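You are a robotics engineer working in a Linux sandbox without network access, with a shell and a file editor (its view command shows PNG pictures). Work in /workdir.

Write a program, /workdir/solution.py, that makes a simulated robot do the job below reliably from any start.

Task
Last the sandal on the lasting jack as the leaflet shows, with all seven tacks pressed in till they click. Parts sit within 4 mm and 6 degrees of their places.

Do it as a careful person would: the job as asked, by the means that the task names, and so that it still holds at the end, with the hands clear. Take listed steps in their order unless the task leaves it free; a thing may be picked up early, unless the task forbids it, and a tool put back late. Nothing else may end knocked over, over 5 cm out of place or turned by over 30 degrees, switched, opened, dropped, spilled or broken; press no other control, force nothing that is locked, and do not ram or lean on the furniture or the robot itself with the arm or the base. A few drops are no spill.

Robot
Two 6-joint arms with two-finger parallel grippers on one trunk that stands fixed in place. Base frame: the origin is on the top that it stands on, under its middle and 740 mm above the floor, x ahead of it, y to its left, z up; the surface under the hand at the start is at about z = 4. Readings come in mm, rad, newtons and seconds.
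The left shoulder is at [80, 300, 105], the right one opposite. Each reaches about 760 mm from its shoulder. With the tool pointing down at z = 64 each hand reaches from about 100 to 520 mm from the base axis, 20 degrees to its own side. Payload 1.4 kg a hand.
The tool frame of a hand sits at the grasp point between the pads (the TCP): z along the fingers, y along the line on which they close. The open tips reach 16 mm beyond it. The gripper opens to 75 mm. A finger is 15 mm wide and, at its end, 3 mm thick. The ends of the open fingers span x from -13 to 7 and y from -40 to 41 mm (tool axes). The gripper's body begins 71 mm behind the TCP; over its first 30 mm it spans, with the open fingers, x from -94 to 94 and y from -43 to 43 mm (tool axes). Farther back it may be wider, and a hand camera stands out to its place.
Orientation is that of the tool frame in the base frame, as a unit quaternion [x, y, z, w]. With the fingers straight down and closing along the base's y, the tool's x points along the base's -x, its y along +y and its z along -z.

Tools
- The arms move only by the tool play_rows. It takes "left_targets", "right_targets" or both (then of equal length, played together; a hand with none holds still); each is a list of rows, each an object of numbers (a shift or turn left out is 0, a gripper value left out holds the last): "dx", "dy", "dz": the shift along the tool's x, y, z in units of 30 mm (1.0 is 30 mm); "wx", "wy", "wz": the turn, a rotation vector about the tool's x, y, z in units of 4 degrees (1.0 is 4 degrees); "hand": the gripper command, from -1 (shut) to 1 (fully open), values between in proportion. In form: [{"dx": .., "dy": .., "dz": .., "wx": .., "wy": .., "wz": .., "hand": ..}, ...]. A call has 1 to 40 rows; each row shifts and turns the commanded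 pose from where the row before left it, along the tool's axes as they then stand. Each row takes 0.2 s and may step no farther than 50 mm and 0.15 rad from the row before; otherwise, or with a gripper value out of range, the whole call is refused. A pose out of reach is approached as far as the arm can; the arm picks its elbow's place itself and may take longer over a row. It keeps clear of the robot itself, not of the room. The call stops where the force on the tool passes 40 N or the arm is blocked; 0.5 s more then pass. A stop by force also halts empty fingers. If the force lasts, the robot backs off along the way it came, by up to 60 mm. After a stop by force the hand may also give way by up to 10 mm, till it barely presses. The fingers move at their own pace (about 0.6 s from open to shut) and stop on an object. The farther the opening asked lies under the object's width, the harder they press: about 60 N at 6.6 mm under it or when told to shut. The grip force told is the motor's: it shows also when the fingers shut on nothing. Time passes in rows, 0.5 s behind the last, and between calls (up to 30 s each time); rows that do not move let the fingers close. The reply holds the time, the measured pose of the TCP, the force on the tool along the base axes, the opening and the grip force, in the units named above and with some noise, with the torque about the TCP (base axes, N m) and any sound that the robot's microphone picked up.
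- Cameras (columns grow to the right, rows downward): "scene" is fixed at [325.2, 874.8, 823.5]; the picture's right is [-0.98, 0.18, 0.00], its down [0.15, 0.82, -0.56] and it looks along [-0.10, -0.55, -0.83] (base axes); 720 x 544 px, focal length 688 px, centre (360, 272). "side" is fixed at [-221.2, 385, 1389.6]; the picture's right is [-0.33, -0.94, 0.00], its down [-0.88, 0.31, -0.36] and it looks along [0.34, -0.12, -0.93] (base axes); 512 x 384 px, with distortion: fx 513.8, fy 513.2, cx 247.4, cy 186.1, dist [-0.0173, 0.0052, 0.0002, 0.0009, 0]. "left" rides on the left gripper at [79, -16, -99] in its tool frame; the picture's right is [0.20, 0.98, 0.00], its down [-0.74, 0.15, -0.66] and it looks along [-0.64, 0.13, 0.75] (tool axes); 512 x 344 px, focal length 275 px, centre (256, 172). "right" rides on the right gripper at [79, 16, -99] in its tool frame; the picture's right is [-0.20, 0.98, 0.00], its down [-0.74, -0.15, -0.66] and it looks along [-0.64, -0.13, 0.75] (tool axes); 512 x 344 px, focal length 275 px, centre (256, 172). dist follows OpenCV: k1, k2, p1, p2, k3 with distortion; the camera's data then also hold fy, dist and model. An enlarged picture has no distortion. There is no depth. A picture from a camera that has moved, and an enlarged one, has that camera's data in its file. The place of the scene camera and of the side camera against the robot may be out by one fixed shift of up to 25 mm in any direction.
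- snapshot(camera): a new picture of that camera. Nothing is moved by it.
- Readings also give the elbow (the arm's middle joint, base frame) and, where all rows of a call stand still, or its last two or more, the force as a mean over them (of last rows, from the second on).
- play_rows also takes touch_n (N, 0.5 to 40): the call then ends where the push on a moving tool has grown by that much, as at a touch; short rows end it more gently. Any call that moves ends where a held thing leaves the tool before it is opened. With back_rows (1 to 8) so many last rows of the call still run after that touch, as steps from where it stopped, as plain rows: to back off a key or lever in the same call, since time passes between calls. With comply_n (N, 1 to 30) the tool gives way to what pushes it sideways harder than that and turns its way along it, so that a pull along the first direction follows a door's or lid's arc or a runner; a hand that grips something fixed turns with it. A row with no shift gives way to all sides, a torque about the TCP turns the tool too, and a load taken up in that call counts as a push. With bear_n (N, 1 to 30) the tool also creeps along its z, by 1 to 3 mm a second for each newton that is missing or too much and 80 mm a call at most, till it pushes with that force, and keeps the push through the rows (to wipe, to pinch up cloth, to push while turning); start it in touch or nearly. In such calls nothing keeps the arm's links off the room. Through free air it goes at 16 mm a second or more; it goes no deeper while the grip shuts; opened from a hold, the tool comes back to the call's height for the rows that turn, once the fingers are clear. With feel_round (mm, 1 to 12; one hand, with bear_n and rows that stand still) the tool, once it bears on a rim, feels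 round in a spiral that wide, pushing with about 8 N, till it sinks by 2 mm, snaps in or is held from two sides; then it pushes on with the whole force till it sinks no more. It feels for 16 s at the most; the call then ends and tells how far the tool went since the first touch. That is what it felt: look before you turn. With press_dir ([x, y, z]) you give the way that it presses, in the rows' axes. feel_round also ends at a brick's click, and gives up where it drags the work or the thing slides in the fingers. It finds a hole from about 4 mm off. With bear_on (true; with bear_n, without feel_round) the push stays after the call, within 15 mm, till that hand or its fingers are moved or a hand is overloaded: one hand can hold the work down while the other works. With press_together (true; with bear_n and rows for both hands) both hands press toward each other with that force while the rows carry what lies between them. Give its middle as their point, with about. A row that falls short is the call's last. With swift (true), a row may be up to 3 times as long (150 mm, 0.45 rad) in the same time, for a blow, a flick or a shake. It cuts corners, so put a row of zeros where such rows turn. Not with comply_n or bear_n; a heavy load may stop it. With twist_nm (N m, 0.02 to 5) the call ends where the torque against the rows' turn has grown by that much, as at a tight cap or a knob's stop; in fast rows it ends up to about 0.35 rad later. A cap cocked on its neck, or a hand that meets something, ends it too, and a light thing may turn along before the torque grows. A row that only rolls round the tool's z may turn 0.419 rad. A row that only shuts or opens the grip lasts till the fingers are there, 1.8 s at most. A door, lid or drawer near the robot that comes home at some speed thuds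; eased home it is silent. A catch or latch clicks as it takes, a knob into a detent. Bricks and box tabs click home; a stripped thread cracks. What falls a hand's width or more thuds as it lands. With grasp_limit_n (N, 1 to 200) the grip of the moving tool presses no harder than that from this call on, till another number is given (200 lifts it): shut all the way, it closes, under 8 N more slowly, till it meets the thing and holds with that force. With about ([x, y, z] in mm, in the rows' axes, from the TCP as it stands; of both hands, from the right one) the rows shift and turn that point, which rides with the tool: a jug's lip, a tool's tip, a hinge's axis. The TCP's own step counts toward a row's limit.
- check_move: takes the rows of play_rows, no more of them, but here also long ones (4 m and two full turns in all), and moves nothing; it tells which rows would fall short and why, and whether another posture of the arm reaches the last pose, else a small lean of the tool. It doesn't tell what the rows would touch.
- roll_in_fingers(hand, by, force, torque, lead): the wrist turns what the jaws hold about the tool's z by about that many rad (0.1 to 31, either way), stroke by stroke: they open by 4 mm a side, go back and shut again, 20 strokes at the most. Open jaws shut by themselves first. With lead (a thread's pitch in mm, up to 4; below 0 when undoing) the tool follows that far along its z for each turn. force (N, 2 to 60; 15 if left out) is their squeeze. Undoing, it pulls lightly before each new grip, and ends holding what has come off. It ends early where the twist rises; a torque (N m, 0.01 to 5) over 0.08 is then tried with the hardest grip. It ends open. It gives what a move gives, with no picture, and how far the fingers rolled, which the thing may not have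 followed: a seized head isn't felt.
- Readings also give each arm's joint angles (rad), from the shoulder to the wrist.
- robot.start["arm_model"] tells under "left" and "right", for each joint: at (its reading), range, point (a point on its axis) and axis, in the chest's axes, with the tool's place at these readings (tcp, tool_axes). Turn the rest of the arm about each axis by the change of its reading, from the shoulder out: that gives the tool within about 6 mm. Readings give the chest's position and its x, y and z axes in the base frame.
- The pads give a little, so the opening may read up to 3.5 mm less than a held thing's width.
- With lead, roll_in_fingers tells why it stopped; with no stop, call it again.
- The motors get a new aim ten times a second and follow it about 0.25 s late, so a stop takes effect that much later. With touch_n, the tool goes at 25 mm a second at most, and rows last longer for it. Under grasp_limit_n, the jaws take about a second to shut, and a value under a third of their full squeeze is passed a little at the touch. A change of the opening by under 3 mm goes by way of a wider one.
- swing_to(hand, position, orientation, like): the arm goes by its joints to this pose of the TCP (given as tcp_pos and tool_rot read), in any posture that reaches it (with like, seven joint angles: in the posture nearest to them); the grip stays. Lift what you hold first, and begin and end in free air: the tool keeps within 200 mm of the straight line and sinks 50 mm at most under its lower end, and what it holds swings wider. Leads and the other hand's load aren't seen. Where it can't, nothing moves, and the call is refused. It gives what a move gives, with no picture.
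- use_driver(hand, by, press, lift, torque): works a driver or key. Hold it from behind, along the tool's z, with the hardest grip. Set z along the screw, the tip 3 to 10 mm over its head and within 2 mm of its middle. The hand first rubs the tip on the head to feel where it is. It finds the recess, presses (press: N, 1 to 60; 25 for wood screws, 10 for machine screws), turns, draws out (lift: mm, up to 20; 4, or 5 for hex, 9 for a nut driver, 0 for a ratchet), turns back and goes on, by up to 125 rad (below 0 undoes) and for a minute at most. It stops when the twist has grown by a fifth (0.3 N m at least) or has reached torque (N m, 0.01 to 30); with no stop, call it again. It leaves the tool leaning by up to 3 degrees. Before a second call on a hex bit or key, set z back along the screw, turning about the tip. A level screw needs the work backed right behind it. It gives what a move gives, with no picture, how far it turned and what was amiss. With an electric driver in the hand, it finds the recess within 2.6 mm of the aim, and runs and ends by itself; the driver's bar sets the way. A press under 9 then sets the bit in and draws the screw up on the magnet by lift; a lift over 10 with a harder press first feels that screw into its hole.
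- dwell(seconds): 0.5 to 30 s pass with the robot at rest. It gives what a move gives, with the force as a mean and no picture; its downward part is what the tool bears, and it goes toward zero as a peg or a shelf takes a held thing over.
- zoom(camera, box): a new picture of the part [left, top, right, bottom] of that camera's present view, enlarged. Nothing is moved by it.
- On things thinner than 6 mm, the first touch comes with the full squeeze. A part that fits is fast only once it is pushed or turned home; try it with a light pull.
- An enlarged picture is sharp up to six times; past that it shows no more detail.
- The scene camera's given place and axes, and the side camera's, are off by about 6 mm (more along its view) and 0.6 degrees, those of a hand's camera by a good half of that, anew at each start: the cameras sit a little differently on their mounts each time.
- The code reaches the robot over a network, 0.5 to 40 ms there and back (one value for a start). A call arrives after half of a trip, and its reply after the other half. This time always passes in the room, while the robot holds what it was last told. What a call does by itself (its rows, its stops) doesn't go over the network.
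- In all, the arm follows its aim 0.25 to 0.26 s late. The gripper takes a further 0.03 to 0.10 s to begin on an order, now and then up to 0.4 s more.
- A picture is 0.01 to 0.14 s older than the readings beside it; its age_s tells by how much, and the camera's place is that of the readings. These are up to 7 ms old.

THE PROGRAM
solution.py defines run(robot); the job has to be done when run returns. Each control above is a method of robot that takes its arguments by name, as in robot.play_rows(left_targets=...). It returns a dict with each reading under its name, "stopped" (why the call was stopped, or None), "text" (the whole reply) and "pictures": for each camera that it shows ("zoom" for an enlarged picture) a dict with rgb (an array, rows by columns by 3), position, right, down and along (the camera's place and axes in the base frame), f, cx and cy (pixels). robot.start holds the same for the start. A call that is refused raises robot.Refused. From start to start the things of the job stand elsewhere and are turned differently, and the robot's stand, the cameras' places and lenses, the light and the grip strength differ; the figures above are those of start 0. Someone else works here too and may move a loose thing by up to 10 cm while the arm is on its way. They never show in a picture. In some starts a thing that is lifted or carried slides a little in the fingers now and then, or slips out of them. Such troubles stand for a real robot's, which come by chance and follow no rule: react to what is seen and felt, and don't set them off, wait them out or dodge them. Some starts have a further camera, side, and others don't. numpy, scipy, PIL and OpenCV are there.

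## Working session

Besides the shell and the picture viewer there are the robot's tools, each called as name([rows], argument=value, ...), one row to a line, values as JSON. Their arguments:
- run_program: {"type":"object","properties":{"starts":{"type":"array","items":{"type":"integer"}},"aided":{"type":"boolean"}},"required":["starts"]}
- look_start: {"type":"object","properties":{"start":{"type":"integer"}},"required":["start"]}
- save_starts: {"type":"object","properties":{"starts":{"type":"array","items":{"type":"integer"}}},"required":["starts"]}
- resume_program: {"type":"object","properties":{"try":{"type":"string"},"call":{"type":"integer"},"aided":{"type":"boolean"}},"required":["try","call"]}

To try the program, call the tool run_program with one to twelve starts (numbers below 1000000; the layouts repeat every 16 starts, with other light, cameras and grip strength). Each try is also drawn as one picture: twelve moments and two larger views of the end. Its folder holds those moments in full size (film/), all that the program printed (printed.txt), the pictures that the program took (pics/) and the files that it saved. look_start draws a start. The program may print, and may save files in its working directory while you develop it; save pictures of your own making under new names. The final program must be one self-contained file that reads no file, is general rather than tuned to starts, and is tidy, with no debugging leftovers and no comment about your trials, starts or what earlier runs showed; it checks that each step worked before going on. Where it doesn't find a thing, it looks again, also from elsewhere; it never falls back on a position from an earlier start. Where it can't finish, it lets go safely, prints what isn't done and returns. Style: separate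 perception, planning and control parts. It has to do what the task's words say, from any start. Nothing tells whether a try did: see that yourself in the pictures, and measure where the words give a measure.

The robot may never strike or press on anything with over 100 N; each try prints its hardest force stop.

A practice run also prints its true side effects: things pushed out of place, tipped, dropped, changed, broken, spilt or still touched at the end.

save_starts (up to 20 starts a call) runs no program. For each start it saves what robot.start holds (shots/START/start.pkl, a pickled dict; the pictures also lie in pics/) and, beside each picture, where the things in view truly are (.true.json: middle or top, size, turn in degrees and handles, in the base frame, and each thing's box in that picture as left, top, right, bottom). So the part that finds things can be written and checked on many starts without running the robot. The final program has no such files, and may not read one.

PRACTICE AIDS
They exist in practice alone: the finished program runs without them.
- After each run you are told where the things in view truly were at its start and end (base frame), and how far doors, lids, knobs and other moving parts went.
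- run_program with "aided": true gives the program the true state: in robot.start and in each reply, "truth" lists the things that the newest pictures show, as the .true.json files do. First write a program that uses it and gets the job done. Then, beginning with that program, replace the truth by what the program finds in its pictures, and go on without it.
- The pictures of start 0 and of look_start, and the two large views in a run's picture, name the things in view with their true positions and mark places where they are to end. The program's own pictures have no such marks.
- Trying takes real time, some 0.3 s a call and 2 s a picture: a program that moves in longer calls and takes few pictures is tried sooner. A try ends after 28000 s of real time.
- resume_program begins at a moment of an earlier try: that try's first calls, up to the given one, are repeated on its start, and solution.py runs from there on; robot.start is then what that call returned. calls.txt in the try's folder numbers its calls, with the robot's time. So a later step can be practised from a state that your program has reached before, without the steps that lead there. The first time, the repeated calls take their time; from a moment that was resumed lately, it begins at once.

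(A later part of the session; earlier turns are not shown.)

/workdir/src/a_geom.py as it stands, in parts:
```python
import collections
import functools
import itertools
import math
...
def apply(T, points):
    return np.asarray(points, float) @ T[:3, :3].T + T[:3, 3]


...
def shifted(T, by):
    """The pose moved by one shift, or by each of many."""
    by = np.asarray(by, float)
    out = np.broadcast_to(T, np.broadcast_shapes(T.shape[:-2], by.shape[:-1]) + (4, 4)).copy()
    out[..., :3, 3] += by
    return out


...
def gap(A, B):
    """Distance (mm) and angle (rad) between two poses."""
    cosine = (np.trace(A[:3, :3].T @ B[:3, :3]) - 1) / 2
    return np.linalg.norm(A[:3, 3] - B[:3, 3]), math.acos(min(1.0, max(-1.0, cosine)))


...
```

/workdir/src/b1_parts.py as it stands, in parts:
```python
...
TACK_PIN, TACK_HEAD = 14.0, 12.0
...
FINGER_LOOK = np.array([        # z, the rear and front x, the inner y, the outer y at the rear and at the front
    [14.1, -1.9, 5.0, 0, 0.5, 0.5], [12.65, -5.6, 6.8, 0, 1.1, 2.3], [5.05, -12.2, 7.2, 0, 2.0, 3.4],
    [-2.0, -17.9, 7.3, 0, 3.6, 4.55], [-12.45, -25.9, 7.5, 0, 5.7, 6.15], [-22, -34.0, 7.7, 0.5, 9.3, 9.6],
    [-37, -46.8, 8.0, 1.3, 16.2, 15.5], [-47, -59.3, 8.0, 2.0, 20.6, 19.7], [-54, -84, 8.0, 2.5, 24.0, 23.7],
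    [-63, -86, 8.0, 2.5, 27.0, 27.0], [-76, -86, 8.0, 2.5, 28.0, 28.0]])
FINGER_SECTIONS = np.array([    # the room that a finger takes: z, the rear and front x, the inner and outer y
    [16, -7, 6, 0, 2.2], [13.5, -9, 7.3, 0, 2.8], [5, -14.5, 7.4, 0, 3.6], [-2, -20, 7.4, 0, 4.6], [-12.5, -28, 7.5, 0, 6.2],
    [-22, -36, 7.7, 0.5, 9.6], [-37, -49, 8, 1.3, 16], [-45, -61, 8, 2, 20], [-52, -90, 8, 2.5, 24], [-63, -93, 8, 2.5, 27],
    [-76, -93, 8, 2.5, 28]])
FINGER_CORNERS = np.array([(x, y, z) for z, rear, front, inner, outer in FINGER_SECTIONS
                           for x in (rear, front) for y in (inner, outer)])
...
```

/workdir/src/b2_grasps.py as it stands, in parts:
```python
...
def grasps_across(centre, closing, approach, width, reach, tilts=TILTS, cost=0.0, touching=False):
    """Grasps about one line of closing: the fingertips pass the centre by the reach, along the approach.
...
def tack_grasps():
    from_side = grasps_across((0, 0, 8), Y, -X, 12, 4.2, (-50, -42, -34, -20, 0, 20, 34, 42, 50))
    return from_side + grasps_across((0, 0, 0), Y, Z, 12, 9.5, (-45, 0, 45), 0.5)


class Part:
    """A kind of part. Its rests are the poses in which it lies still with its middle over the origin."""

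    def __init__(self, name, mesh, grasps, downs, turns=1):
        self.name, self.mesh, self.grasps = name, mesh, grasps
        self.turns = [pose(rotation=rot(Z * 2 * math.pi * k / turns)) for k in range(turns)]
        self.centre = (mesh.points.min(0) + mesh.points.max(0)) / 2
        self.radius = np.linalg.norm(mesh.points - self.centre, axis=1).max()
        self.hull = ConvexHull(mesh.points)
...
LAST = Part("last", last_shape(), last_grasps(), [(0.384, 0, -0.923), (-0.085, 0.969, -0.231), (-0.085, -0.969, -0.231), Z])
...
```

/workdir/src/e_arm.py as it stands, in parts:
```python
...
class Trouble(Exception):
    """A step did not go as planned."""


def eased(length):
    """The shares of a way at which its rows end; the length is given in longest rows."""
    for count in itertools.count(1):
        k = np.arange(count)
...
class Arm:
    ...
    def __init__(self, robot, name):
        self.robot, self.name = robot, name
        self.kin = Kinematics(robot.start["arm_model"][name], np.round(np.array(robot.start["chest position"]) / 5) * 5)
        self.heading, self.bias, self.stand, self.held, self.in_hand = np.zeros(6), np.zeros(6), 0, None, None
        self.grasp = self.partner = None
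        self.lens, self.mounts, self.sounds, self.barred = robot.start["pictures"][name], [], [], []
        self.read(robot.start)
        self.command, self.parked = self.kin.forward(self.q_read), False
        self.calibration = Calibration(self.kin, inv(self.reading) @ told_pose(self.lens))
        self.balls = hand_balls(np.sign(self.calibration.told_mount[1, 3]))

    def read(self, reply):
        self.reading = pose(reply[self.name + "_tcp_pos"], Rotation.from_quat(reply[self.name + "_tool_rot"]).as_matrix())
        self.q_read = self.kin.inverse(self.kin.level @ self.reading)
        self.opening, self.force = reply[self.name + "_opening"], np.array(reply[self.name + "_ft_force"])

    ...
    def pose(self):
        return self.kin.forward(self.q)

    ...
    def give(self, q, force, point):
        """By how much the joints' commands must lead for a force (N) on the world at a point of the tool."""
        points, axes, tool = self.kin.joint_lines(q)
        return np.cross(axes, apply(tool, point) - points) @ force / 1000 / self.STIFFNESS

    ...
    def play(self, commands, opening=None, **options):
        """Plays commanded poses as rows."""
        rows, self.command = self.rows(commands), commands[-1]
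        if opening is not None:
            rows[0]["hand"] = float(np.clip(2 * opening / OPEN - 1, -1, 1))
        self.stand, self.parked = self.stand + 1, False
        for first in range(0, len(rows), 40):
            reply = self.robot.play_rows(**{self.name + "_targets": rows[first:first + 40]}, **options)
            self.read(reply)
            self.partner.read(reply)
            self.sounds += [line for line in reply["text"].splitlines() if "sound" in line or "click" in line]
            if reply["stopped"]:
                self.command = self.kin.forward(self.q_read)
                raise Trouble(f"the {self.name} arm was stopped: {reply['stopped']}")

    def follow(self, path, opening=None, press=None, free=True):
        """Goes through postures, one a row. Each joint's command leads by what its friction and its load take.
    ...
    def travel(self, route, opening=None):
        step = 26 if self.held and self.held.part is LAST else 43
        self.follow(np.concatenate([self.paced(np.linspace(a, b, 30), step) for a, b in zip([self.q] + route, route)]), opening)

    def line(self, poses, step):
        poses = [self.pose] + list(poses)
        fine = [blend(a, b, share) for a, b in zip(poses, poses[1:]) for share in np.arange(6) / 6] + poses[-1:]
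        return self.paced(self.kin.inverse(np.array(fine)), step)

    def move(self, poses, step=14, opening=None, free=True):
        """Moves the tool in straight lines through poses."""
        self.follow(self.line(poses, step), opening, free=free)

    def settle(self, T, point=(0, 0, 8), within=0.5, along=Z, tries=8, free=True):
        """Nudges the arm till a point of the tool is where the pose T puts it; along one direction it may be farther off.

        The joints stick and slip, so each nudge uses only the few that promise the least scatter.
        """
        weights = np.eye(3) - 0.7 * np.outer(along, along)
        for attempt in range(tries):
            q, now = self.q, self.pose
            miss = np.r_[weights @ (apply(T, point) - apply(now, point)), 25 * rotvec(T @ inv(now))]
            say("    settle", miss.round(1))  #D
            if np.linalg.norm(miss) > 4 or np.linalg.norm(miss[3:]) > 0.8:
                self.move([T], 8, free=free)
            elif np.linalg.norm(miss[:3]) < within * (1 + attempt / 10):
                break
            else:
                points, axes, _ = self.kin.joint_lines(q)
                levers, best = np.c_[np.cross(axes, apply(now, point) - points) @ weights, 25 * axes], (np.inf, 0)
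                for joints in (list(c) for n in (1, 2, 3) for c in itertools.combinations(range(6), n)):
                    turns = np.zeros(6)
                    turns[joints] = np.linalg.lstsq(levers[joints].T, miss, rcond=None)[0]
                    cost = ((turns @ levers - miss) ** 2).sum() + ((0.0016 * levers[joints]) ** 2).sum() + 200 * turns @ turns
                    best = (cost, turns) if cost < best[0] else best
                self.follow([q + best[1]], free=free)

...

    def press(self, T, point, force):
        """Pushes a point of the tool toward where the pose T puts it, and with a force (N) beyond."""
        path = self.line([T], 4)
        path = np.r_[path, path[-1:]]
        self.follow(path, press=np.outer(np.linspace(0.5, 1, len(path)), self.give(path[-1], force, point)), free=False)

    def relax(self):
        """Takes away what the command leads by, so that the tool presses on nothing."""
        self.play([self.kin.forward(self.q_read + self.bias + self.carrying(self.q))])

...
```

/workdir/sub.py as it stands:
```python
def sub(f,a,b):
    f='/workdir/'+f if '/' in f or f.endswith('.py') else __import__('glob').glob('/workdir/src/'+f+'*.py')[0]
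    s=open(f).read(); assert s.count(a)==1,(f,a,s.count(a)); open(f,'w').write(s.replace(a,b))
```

View /tmp/a.png

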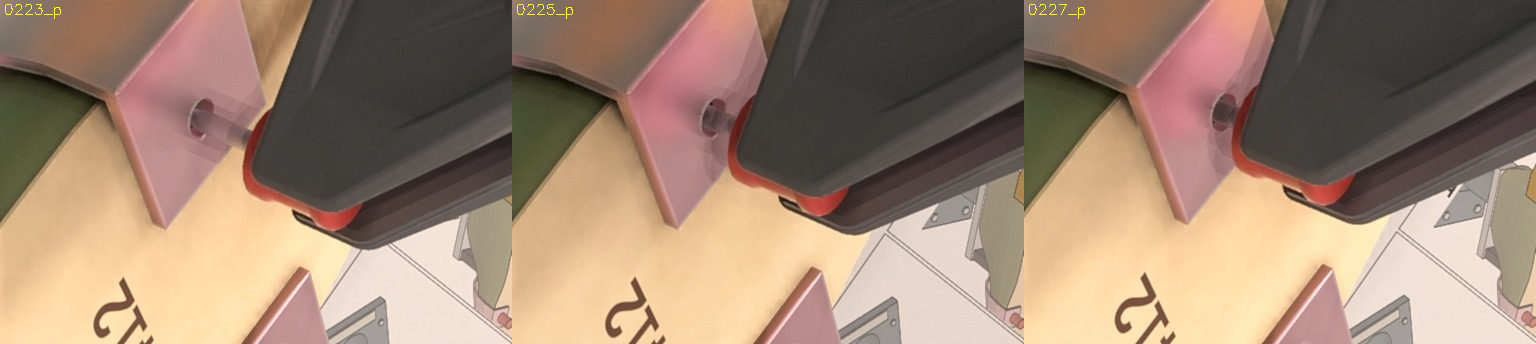

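```bash
cd /workdir
grep -n "class Calibration" -A52 src/c1_calib.py; sed -n 1,192p src/c2_fit.py | grep -n "^def \|^class \|^[A-Z]" ; grep -n "^def fit_shape\b" -A8 src/c2_fit.py; grep -n "^def fit_shapes" -A75 src/c2_fit.py
```

```text
7:class Calibration:
8-    """Where an arm and its camera truly are, given what the motors read."""
9-
10-    SIGMA = np.r_[[2 * DEG] * 6, [4.0] * 3, [0.45 * DEG] * 3, 0.3]
11-    GIVE = np.array([0, 0.045, 0.08, 0.42, 0.55, 0.8]) * DEG     # per N m of gravity
12-    PLAY = np.array([0.12, 0.01, 0, 0, 0, 0.01]) * DEG
13-
14-    def __init__(self, kin, told_mount):
15-        self.kin, self.told_mount = kin, told_mount
16-        self.values, self.bench_hue = np.zeros(len(self.SIGMA)), np.zeros(2, np.float32)
17-
18-    def gravity(self, q):
19-        p, axes, T = self.kin.joint_lines(q)
20-        hand = T[..., :3, :3] @ np.array([-35.0, 0, -85]) + T[..., :3, 3]
21-        links = [(1.3, (p[..., 1, :] + p[..., 2, :]) / 2), (1.0, (p[..., 2, :] + p[..., 3, :]) / 2),
22-                 (0.45, (p[..., 3, :] + p[..., 4, :]) / 2), (0.35, p[..., 5, :]), (0.6, hand)]
23-        torque = np.zeros(np.shape(q))
24-        for j, (mass, centre) in enumerate(links):
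25-            each = (np.cross(centre[..., None, :] - p, -0.0098 * mass * Z) * axes).sum(-1)
26-            torque[..., :j + 2] += each[..., :j + 2]
27-        return torque
28-
29-    def error(self, q, heading=0, values=None):
30-        values = self.values if values is None else values
31-        return values[:6] + (1 + values[12]) * self.GIVE * self.gravity(q) - self.PLAY * heading
32-
33-    def mount(self, values=None):
34-        return self.told_mount @ twist((self.values if values is None else values)[6:12])
35-
36-    def tool(self, q, heading=0, values=None):
37-        return self.kin.forward(q + self.error(q, heading, values))
38-
39-    def joints(self, T):
40-        """The readings at which the tool truly has the pose T."""
41-        q = self.kin.inverse(T)
42-        return q - self.error(q)
43-
44-
45-Hand = collections.namedtuple("Hand", "name stand tool opening load")
46-Hand.__doc__ = """A hand as it stands between two moves. Its load is a shape with its pose in the tool frame."""
47-
48-
49-class Viewpoint:
50-    """What a hand's camera sees; the other hand may stand beside it. Pixel centres have whole coordinates."""
51-
52-    def __init__(self, picture, mount, hand, beside=None):
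53-        self.f, self.centre = picture["f"], np.array([picture["cx"], picture["cy"]]) - 0.5
54-        self.size = np.array(picture["rgb"].shape[1::-1])
55-        self.pose, self.hand, self.beside = hand.tool @ mount, hand, beside
56-
57-    def hand_of(self, name):
58-        return self.hand if self.hand.name == name else self.beside
59-
7:def tones(view, blur):
18:def covered(points, triangles, slack):
31:class Outline:
84:def pull_to_edges(where, strength, moved, sigma):
92:class Fit:
99:class Body:
122:def fit_shapes(bodies, views, reach, blockers=(), samples=260, own_hand=False, offsets=None):
191:def fit_shape(mesh, T, views, reach, sigma, blockers=(), holder=None, **options):
191:def fit_shape(mesh, T, views, reach, sigma, blockers=(), holder=None, **options):
192-    return fit_shapes([Body(mesh, T, sigma, holder)], views, reach, blockers, **options)[0]
122:def fit_shapes(bodies, views, reach, blockers=(), samples=260, own_hand=False, offsets=None):
123-    """Moves shapes by up to about reach (mm) till their edges lie on those of the pictures.
124-
125-    The result holds for the arm as it stood in the last view; at the other stands, the arms may have been a little off.
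126-    If offsets are given (a pose for each stand), the fit starts from them and brings them up to date.
127-    """
128-    poses, own, datum = [body.pose for body in bodies], 6 * len(bodies), views[-1].hand
129-    pivot = pose(apply(bodies[0].frame(views[-1]) @ poses[0], bodies[0].centre))
130-    holders = [body.holder for body in bodies if body.holder]
131-    hands = {hand.stand: hand for view in views[::-1] for hand in [view.hand] + [view.hand_of(name) for name in holders]}
132-    stands, slips = list(hands), np.zeros((len(hands), 6))
133-    looseness = [min(0.5 + gap(hand.tool, datum.tool)[0] / 200, 1) if hand.name == datum.name else 1.9 if offsets is None else 4
134-                 for hand in hands.values()]
135-    stiffness = 1 / np.outer([1e-3] + looseness[1:], [0.6] * 3 + [0.12 * DEG] * 3).ravel() ** 2
136-    for k, stand in enumerate(stands):
137-        if k and stand in (offsets or ()):
138-            offset = inv(pivot) @ offsets[stand] @ pivot
139-            slips[k] = np.r_[offset[:3, 3], rotvec(offset)]
140-
141-    def slipped(n, view):
142-        """The stands that bear on where a view shows a body, each with its sign."""
143-        holding = [(stands.index(view.hand_of(bodies[n].holder).stand), 1)] if bodies[n].holder else []
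144-        return [(stands.index(view.stand), -1)] + holding
145-
146-    def placed(n, view):
147-        return pivot @ twist(sum(sign * slips[k] for k, sign in slipped(n, view))) @ inv(pivot) @ bodies[n].frame(view) @ poses[n]
148-
149-    floor, fits = 2.5 / max(body.scale(view) for body in bodies for view in views), [Fit(T) for T in poses]
150-    for level in np.geomspace(max(reach, floor), floor, int(math.log(max(reach / floor, 1)) / 0.6) + 2):
151-        found = []
152-        for (n, body), view in itertools.product(enumerate(bodies), views):
153-            others = [(other.mesh, placed(m, view)) for m, other in enumerate(bodies) if not other.holder]
154-            spacing = max(2.5, min(np.ptp(body.mesh.points, axis=0).max() * body.scale(view), 500) * 5 / samples)
155-            outline = Outline(body.mesh, placed(n, view), view, list(blockers) + others, spacing, own_hand)
156-            if len(outline.points) > 3:
157-                pixels = max(level * body.scale(view), 2.5)
158-                found.append((n, view, outline, pixels) + outline.profiles(view, pixels * 1.3))
159-        for narrow in (0.55, 0.42, 0.32):
160-            H, pull = np.diag(np.r_[np.zeros(own), stiffness]), np.r_[np.zeros(own), stiffness * slips.ravel()]
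161-            tally = np.zeros((len(bodies), 3))
162-            for n, view, outline, pixels, where, strength in found:
163-                T = placed(n, view)
164-                c = apply(inv(view.pose) @ T, outline.points)
165-                flat = c[:, :2] / c[:, 2:]
166-                moved = ((view.f * flat + view.centre - outline.pixels) * outline.normals).sum(1)
167-                miss, weight, best = pull_to_edges(where, strength, moved, narrow * pixels)
168-                push = view.f / c[:, 2:] * np.c_[outline.normals, -(outline.normals * flat).sum(1)] @ view.pose[:3, :3].T
169-                J = np.zeros((len(c), len(H)))
170-                J[:, 6 * n:6 * n + 6] = np.c_[push @ T[:3, :3], np.cross(outline.points, push @ T[:3, :3])]
171-                for k, sign in slipped(n, view):
172-                    J[:, own + 6 * k:own + 6 * k + 6] += sign * np.c_[push, np.cross(apply(inv(pivot) @ T, outline.points), push)]
173-                weighted = J.T * weight / (narrow * pixels * 1.5) ** 2
174-                H, pull = H + weighted @ J, pull + weighted @ miss
175-                tally[n] += np.minimum(best * 2, 1).sum(), len(c), len(c) / outline.possible
176-            for n, body in enumerate(bodies):
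177-                stray, J = body.strays(poses[n])
178-                H[6 * n:6 * n + 6, 6 * n:6 * n + 6] += J.T @ J
179-                pull[6 * n:6 * n + 6] += J.T @ stray
180-            steps = -np.linalg.solve(H, pull).reshape(-1, 6)
181-            poses, slips = [T @ twist(step) for T, step in zip(poses, steps)], slips + steps[len(bodies):]
182-            fits = [Fit(T, good / max(count, 1), seen) for T, (good, count, seen) in zip(poses, tally)]
183-    if offsets is not None:
184-        offsets.update({stand: pivot @ twist(slip) @ inv(pivot) for stand, slip in zip(stands, slips)})
185-    for n, fit in enumerate(fits):  #D
186-        fit.slips = {s: v.round(1)[:3].tolist() for s, v in zip(stands, slips)}  #D
187-        fit.drawn = {view: placed(n, view) for view in views}  #D
188-    return fits
189-
190-
191-def fit_shape(mesh, T, views, reach, sigma, blockers=(), holder=None, **options):
192-    return fit_shapes([Body(mesh, T, sigma, holder)], views, reach, blockers, **options)[0]
```

```bash
cd /workdir; sed -n '/^class Search/,/^def spun_like/p' src/c3_search.py; grep -n "^def shade" -A14 src/c3_search.py; grep -n "^HOLES\|^PINS\|^INSOLE\|TAB_TOP =\|^LAST_" src/b1_parts.py
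```

```text
class Search:
    """A search for a part's pose near one place."""

    def __init__(self, part, middle, views, ignored=(), blockers=()):
        self.part, self.middle, self.blockers = part, middle, blockers
        self.views = best_views(views, middle, part.radius, 7)
        self.spread, self.step = max(0.45 * part.radius, 8.4), max(part.radius / 15, 1.2)
        reach = part.radius + self.spread
        self.block = Block(pose(), (middle - reach).clip([-1e4, -1e4, -2]), middle + reach, 0.8 * self.step)
        self.votes = self.block.votes(self.views, part, ignored) if self.views else None

    def colour(self, poses):
        return self.block.at(self.votes, carried(poses, self.part.tinted)).mean(-1)

    def resting(self):
        """Likely poses among those in which the part lies still on something level."""
        part, found = self.part, []
        steps = np.arange(-self.spread, self.spread + 0.1, self.step)
        for rest in part.rests:
            level = max(self.middle[2] - part.middle(rest)[2], 0)
            heights = [0] if part is JACK_PART else np.unique(np.r_[0, np.maximum(level + self.step * np.arange(-3, 4, 1.5), 0)])
            shifts = np.stack(np.meshgrid(steps, steps, heights), -1).reshape(-1, 3)
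            count = 1 if part is TACK and abs(rest[2, 2]) > 0.9 else int(2.6 * part.radius / self.step)
            for yaw in np.arange(count // (2 if part is SHANK_PART else 1)) * 2 * math.pi / count:
                T = pose(rotation=rot(Z * yaw)) @ rest
                T = shifted(T, (self.middle - apply(T, part.tinted.mean(0))) * [1, 1, 0])
                colours = self.colour(shifted(T, shifts)) + 0.03 * (shifts[:, 2] == 0)
                best = np.argsort(-colours)[:40]
                found.append((colours[best[0]], T, shifts[best], colours[best]))
        poses = []
        for _, T, shifts, colours in sorted(found, key=lambda item: -item[0])[:36]:
            edges = np.mean([edge_scores(part.mesh, T, part.middle(T), shifts, v, self.step) for v in self.views[:3]], 0)
            poses.append(((colours + 3 * edges).max(), shifted(T, shifts[(colours + 3 * edges).argmax()])))
        return [T for _, T in sorted(poses, key=lambda item: -item[0])]

    def tumbled(self):
        """Likely poses among all, for a part that leans on something."""
        part, rng, count = self.part, np.random.default_rng(0), 2500
        poses = shifted(np.eye(4), self.middle + rng.normal(0, self.spread / 2, (count, 3)))
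        poses[:, :3, :3] = Rotation.random(count, random_state=rng).as_matrix()
        to_middle = pose(-part.centre)
        scores = self.colour(poses @ to_middle)
        for k, size in enumerate(np.geomspace(0.3, 0.03, 60)):
            tried = shifted(poses, rng.normal(0, 0.6 * size * part.radius, (len(poses), 3)))
            tried[:, :3, :3] = Rotation.from_rotvec(rng.normal(0, size, (len(poses), 3))).as_matrix() @ poses[:, :3, :3]
            tried[:, 2, 3] -= np.minimum(carried(tried @ to_middle, part.corners)[..., 2].min(1), 0)
            new = self.colour(tried @ to_middle)
            poses[new > scores], scores = tried[new > scores], np.maximum(new, scores)
            order = np.argsort(-scores)[:max(int(len(poses) * 0.955), 150)]
            poses, scores = poses[order], scores[order]
        if part in (INSOLE_PART, SHANK_PART):
            poses[poses[:, 2, 2] < 0] @= pose(rotation=rot(X * math.pi))
        return list(poses @ to_middle)

    def fitted(self, T, sigma, rarity=0.0):
        fit = fit_shape(self.part.mesh, T, self.views[:5], 2 * self.step, sigma, self.blockers, samples=160)
        rarity += 0.07 * (self.part is TACK and T[2, 2] < -0.9)
        fit.merit = fit.support + 0.5 * min(self.colour(fit.pose), 0.7) - 0.25 - 0.3 * max(1.6 - fit.seen, 0) - rarity
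        return fit

    def best(self, expected=()):
        """The best fit; its merit is near 1 where both the edges and the colour are right."""
        if not self.views:
            return Fit(np.eye(4))
        starts = list(expected) + distinct(self.part, self.resting(), 14 if self.part is TACK else 6)
        fits = [self.fitted(T, (10, 10, 3, 0.02, 0.02, 0.3)) for T in starts]
        if max(fit.merit for fit in fits) < 0.9 and self.part not in (TACK, JACK_PART):
            starts = [max(fits, key=lambda fit: fit.merit).pose] + distinct(self.part, self.tumbled(), 8)
            fits += [self.fitted(T, (10, 10, 10, 0.3, 0.3, 0.3), 0.04) for T in starts]
        return max(fits, key=lambda fit: fit.merit)


def distinct(part, poses, count):
    chosen = []
    for T in poses:
        if len(chosen) < count and all(gap(T, other @ turn)[1] > 0.3 for other in chosen for turn in part.turns):
            chosen.append(T)
    return chosen


def shade(part, T, view):
    """How far one picture shows a part's colour (1) rather than the bench's (-1) where the posed part should be."""
    points = apply(T, part.tinted)
    pixels = view.project(points)
    column, row = np.round(pixels[view.inside(pixels)]).astype(int).T
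    clear = ~hand_mask(view)[row, column]
    return (likeness(view, part) - likeness(view, None))[row, column][clear].sum() / (clear.sum() + 3)


def spun_like(T, other):
215:def shade(part, T, view):
216-    """How far one picture shows a part's colour (1) rather than the bench's (-1) where the posed part should be."""
217-    points = apply(T, part.tinted)
218-    pixels = view.project(points)
219-    column, row = np.round(pixels[view.inside(pixels)]).astype(int).T
220-    clear = ~hand_mask(view)[row, column]
221-    return (likeness(view, part) - likeness(view, None))[row, column][clear].sum() / (clear.sum() + 3)
222-
223-
224-def spun_like(T, other):
225-    """A round part's pose, turned about its own axis till it is nearest to the other pose."""
226-    x = T[:3, :3].T @ other[:3, 0]
227-    return T @ pose(rotation=rot(Z * math.atan2(x[1], x[0])))
228-
229-
10:LAST_SECTIONS = np.array([      # x, depth, half widths at the shares of the depth in LAST_LEVELS
19:LAST_LEVELS = np.array([0, 0.2, 0.45, 0.68, 0.85, 0.96, 1])
20:INSOLE_OUTLINE = [(0, 5.1), (3, 11.4), (10.8, 19.4), (21.4, 23.7), (46, 25.8), (86, 26.1), (101, 27.6), (116, 31.5),
22:HOLES = {"vamp strap": [(140, -27), (140, 27)], "toe band": [(185, -24), (185, 24)],
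24:PINS = (64, 108)
25:INSOLE, SHEET, SHANK = 2.4, 1.8, 1.5        # thicknesses
26:TAB_TOP = INSOLE + SHEET
28:LAST_ON_JACK = pose([-52.7, 0, 135])
29:LAST_WEIGHT, LAST_BALANCE = 4.0, (97, 0, -25)       # N, and where it acts
30:LAST_ON_STAND = pose([-206.1, 145.3, 88])
```

```bash
cd /workdir; python - <<'E'
from sub import sub
# ---- arm
sub('e_','''        self.lens, self.mounts, self.sounds, self.barred = robot.start["pictures"][name], [], [], []''','''        self.lens, self.mounts, self.barred, self.trail, self.snapped = robot.start["pictures"][name], [], [], [], False''')
sub('e_','''            self.sounds += [line for line in reply["text"].splitlines() if "sound" in line or "click" in line]
''','''            self.snapped |= any(word in line for line in reply["text"].splitlines() if "heard" in line for word in ("snap", "click"))
''')
sub('e_','''                raise Trouble(f"the {self.name} arm was stopped: {reply['stopped']}")''','''                raise Stopped(f"the {self.name} arm was stopped: {reply['stopped']}")''')
sub('e_','''    """A step did not go as planned."""
''','''    """A step did not go as planned."""


class Stopped(Trouble):
    """The robot ended a move before its last row."""
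''')
sub('e_','''        step = 26 if self.held and self.held.part is LAST else 43
''','''        step, self.trail = 26 if self.held and self.held.part is LAST else 43, []
''')
sub('e_','''        poses = [self.pose] + list(poses)
        fine =''','''        poses = [self.pose] + list(poses)
        self.trail += poses[:-1]
        fine =''')
sub('e_','''    def settle(self, T,''','''    def back_out(self):
        """Goes back, without the loops, along the straight moves made since the tool was last in free air."""
        poses, k = [self.pose], len(self.trail)
        while k > 0:
            k = next((n for n in range(k) if gap(self.trail[n], poses[-1])[0] < 9), k - 1)
            poses.append(self.trail[k])
        if len(poses) > 1:
            self.move(poses[1:], 8, free=False)
        self.trail = []

    def settle(self, T,''')
s=open('src/e_arm.py').read()
i=s.index("    def press(self"); j=s.index("    def relax")
s=s[:i]+'''    def press(self, poses, point, force, step=4):
        """Moves through poses while a point of the tool pushes with a force (N). A soft posture may give up under it."""
        path = self.line(poses, step)
        path = np.r_[path, path[-1:]]
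        shares = np.minimum(0.5 + np.arange(len(path)) / 4, 1)
        with contextlib.suppress(Stopped):
            self.follow(path, press=np.outer(shares, self.give(path[-1], force, point)), free=False)

'''+s[j:]
open('src/e_arm.py','w').write(s)
sub('a_','import collections\n','import collections\nimport contextlib\n')
# ---- grasps
sub('b2_','''    from_side = grasps_across((0, 0, 8), Y, -X, 12, 4.2, (-50, -42, -34, -20, 0, 20, 34, 42, 50))
    return from_side +''','''    """The more level the tool is while the tack stands upright, the softer it presses."""
    from_side = grasps_across((0, 0, 8), Y, -X, 12, 4.2, (-50, -42, -34, -20, 0, 20, 34, 42, 50))
    from_side = [g._replace(cost=1.6 * (1 - abs(g.pose[2, 2]) / 0.77)) for g in from_side]
    return from_side +''')
sub('b2_','''class Part:''','''def pushing_grasps():
    """The shut fingers just above the middle of a tack's head."""
    tilts = (-50, -35, -18, 0, 18, 35, 50)
    return [g._replace(pose=shifted(g.pose, -X * lowest_spot(g.pose)[0])) for g in grasps_across((0, 0, TACK_HEAD), Y, -Z, 0, -3, tilts)]


def lowest_spot(tool):
    """The middle of the fingertips' lowest part."""
    corners = apply(tool, FINGER_CORNERS[:12] * [1, 0, 1])
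    return corners[corners[:, 2] < corners[:, 2].min() + 1].mean(0)


class Part:''')
E
grep -n "TACK_PIN" src/b1_parts.py | head -3; sed -n 22,24p src/b1_parts.py; head -22 src/a_geom.py; sed -n '/^def find_parts/,$p' src/c3_search.py; sed -n 92,121p src/c2_fit.py; grep -n "^def gap" -A5 src/a_geom.py
```

```text
27:TACK_PIN, TACK_HEAD = 14.0, 12.0
91:    return head + turned(0, 0, [(-TACK_PIN, 0.15), (-9.7, 1.4), (0, 1.4)], 8)
HOLES = {"vamp strap": [(140, -27), (140, 27)], "toe band": [(185, -24), (185, 24)],
         "heel piece": [(34, -16), (34, 16), (210, 0)]}
PINS = (64, 108)
import collections
import contextlib
import functools
import itertools
import math

import cv2
import numpy as np
from scipy import ndimage
from scipy.optimize import least_squares
from scipy.sparse.csgraph import dijkstra
from scipy.spatial import ConvexHull, cKDTree
from scipy.spatial.transform import Rotation

# ======================================================================
# Geometry: poses are 4x4 matrices, lengths are mm
# ======================================================================

X, Y, Z = np.eye(3)
DEG = math.pi / 180


def find_parts(part, views, jack, known, count, ignored, rejected):
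    """Fits for so many parts of one kind on the bench, apart from the known (part, pose) pairs; the best first."""
    same = [other.middle(T) for other, T in known if other is part]
    blockers = [(JACK, jack)] + [(other.mesh, T) for other, T in known if other is LAST]
    alike = [(other.mesh, T) for other, T in known if other is part or {other, part} <= GREY_PARTS]
    block = work_block(jack, {LAST: 80, INSOLE_PART: 26}.get(part, 32), (3, 3, 13) if part is LAST else (3, 3, 5))
    expected = [jack @ LAST_ON_STAND] if part is LAST else []
    fits = []
    for place in blobs(part, views, ignored + alike, block, count + 3 + len(rejected)):
        if sum(fit.merit > SURE for fit in fits) < count:
            near = [T for T in expected if np.linalg.norm(part.middle(T) - place) < 0.7 * part.radius]
            fit = Search(part, place, views, ignored + alike, blockers).best(near)
            say("  found", part.name, place.round(), part.middle(fit.pose).round(), round(fit.support, 2), round(fit.merit, 2))  #D
            fit.merit -= 0.25 * sum(np.linalg.norm(part.middle(fit.pose) - middle) < part.radius for middle in rejected)
            if all(np.linalg.norm(part.middle(fit.pose) - middle) > 9 for middle in same):
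                fits.append(fit)
                same += [part.middle(fit.pose)] if fit.merit > SURE else []
    return sorted(fits, key=lambda fit: -fit.merit)[:count]


def blind_spot(views, jack, explained, visited, hunting):
    """The place that the pictures show least, and how badly (0 to 1). In a hunt, only bare bench counts as shown."""
    block = Block(jack, [-333, -235, 2], [378, 270, 2], 6.0)
    points, shown = block.points()[0], 0
    for view in views:
        sharp = np.minimum(view.f / np.linalg.norm(points - view.pose[:3, 3], axis=-1) / 0.6, 1) ** 2
        shown = shown + sharp * block.spread(view, open_sight(view) * (likeness(view, None) if hunting else np.float32(1)))[0]
    lack = np.maximum(1 - shown / (1.2 if hunting else 2.5), 0) * (cKDTree(explained[:, :2]).query(points[..., :2])[0] > 5)
    lack = cv2.GaussianBlur(lack, (0, 0), 3 if hunting else 7, borderType=cv2.BORDER_CONSTANT) + 0.02
    for place in visited:
        lack *= 1 - 0.8 * np.exp(-((points - place)[..., :2] ** 2).sum(-1) / 90 ** 2)
    return points[np.unravel_index(lack.argmax(), lack.shape)], lack.max()
class Fit:
    """A shape's pose, the share of its outline that the pictures confirm, and how many whole outlines they show."""

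    def __init__(self, T, support=0.0, seen=0.0):
        self.pose, self.support, self.seen, self.merit = T, support, seen, support


class Body:
    """A shape to be fitted. sigma tells how far it may stray from its pose, along and about the base axes.

    For a shape in a hand (the holder is the arm's name), the pose and the axes are those of the tool frame.
    """

    def __init__(self, mesh, T, sigma, holder=None):
        self.mesh, self.pose, self.sigma, self.holder = mesh, T, np.array(sigma, float), holder
        self.centre = (mesh.points.min(0) + mesh.points.max(0)) / 2

    def frame(self, view):
        return view.hand_of(self.holder).tool if self.holder else np.eye(4)

    def scale(self, view):
        return view.f / max(np.linalg.norm(apply(self.frame(view) @ self.pose, self.centre) - view.pose[:3, 3]), 30)

    def strays(self, T):
        """How far a pose strays, in sigmas, and how that changes with a twist of the pose."""
        R = T[:3, :3]
        stray = np.r_[apply(T, self.centre) - apply(self.pose, self.centre), rotvec(R @ self.pose[:3, :3].T)]
        return stray / self.sigma, np.block([[R, R @ np.cross(self.centre, np.eye(3))], [np.zeros((3, 3)), R]]) / self.sigma[:, None]


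82:def gap(A, B):
83-    """Distance (mm) and angle (rad) between two poses."""
84-    cosine = (np.trace(A[:3, :3].T @ B[:3, :3]) - 1) / 2
85-    return np.linalg.norm(A[:3, 3] - B[:3, 3]), math.acos(min(1.0, max(-1.0, cosine)))
86-
87-
```

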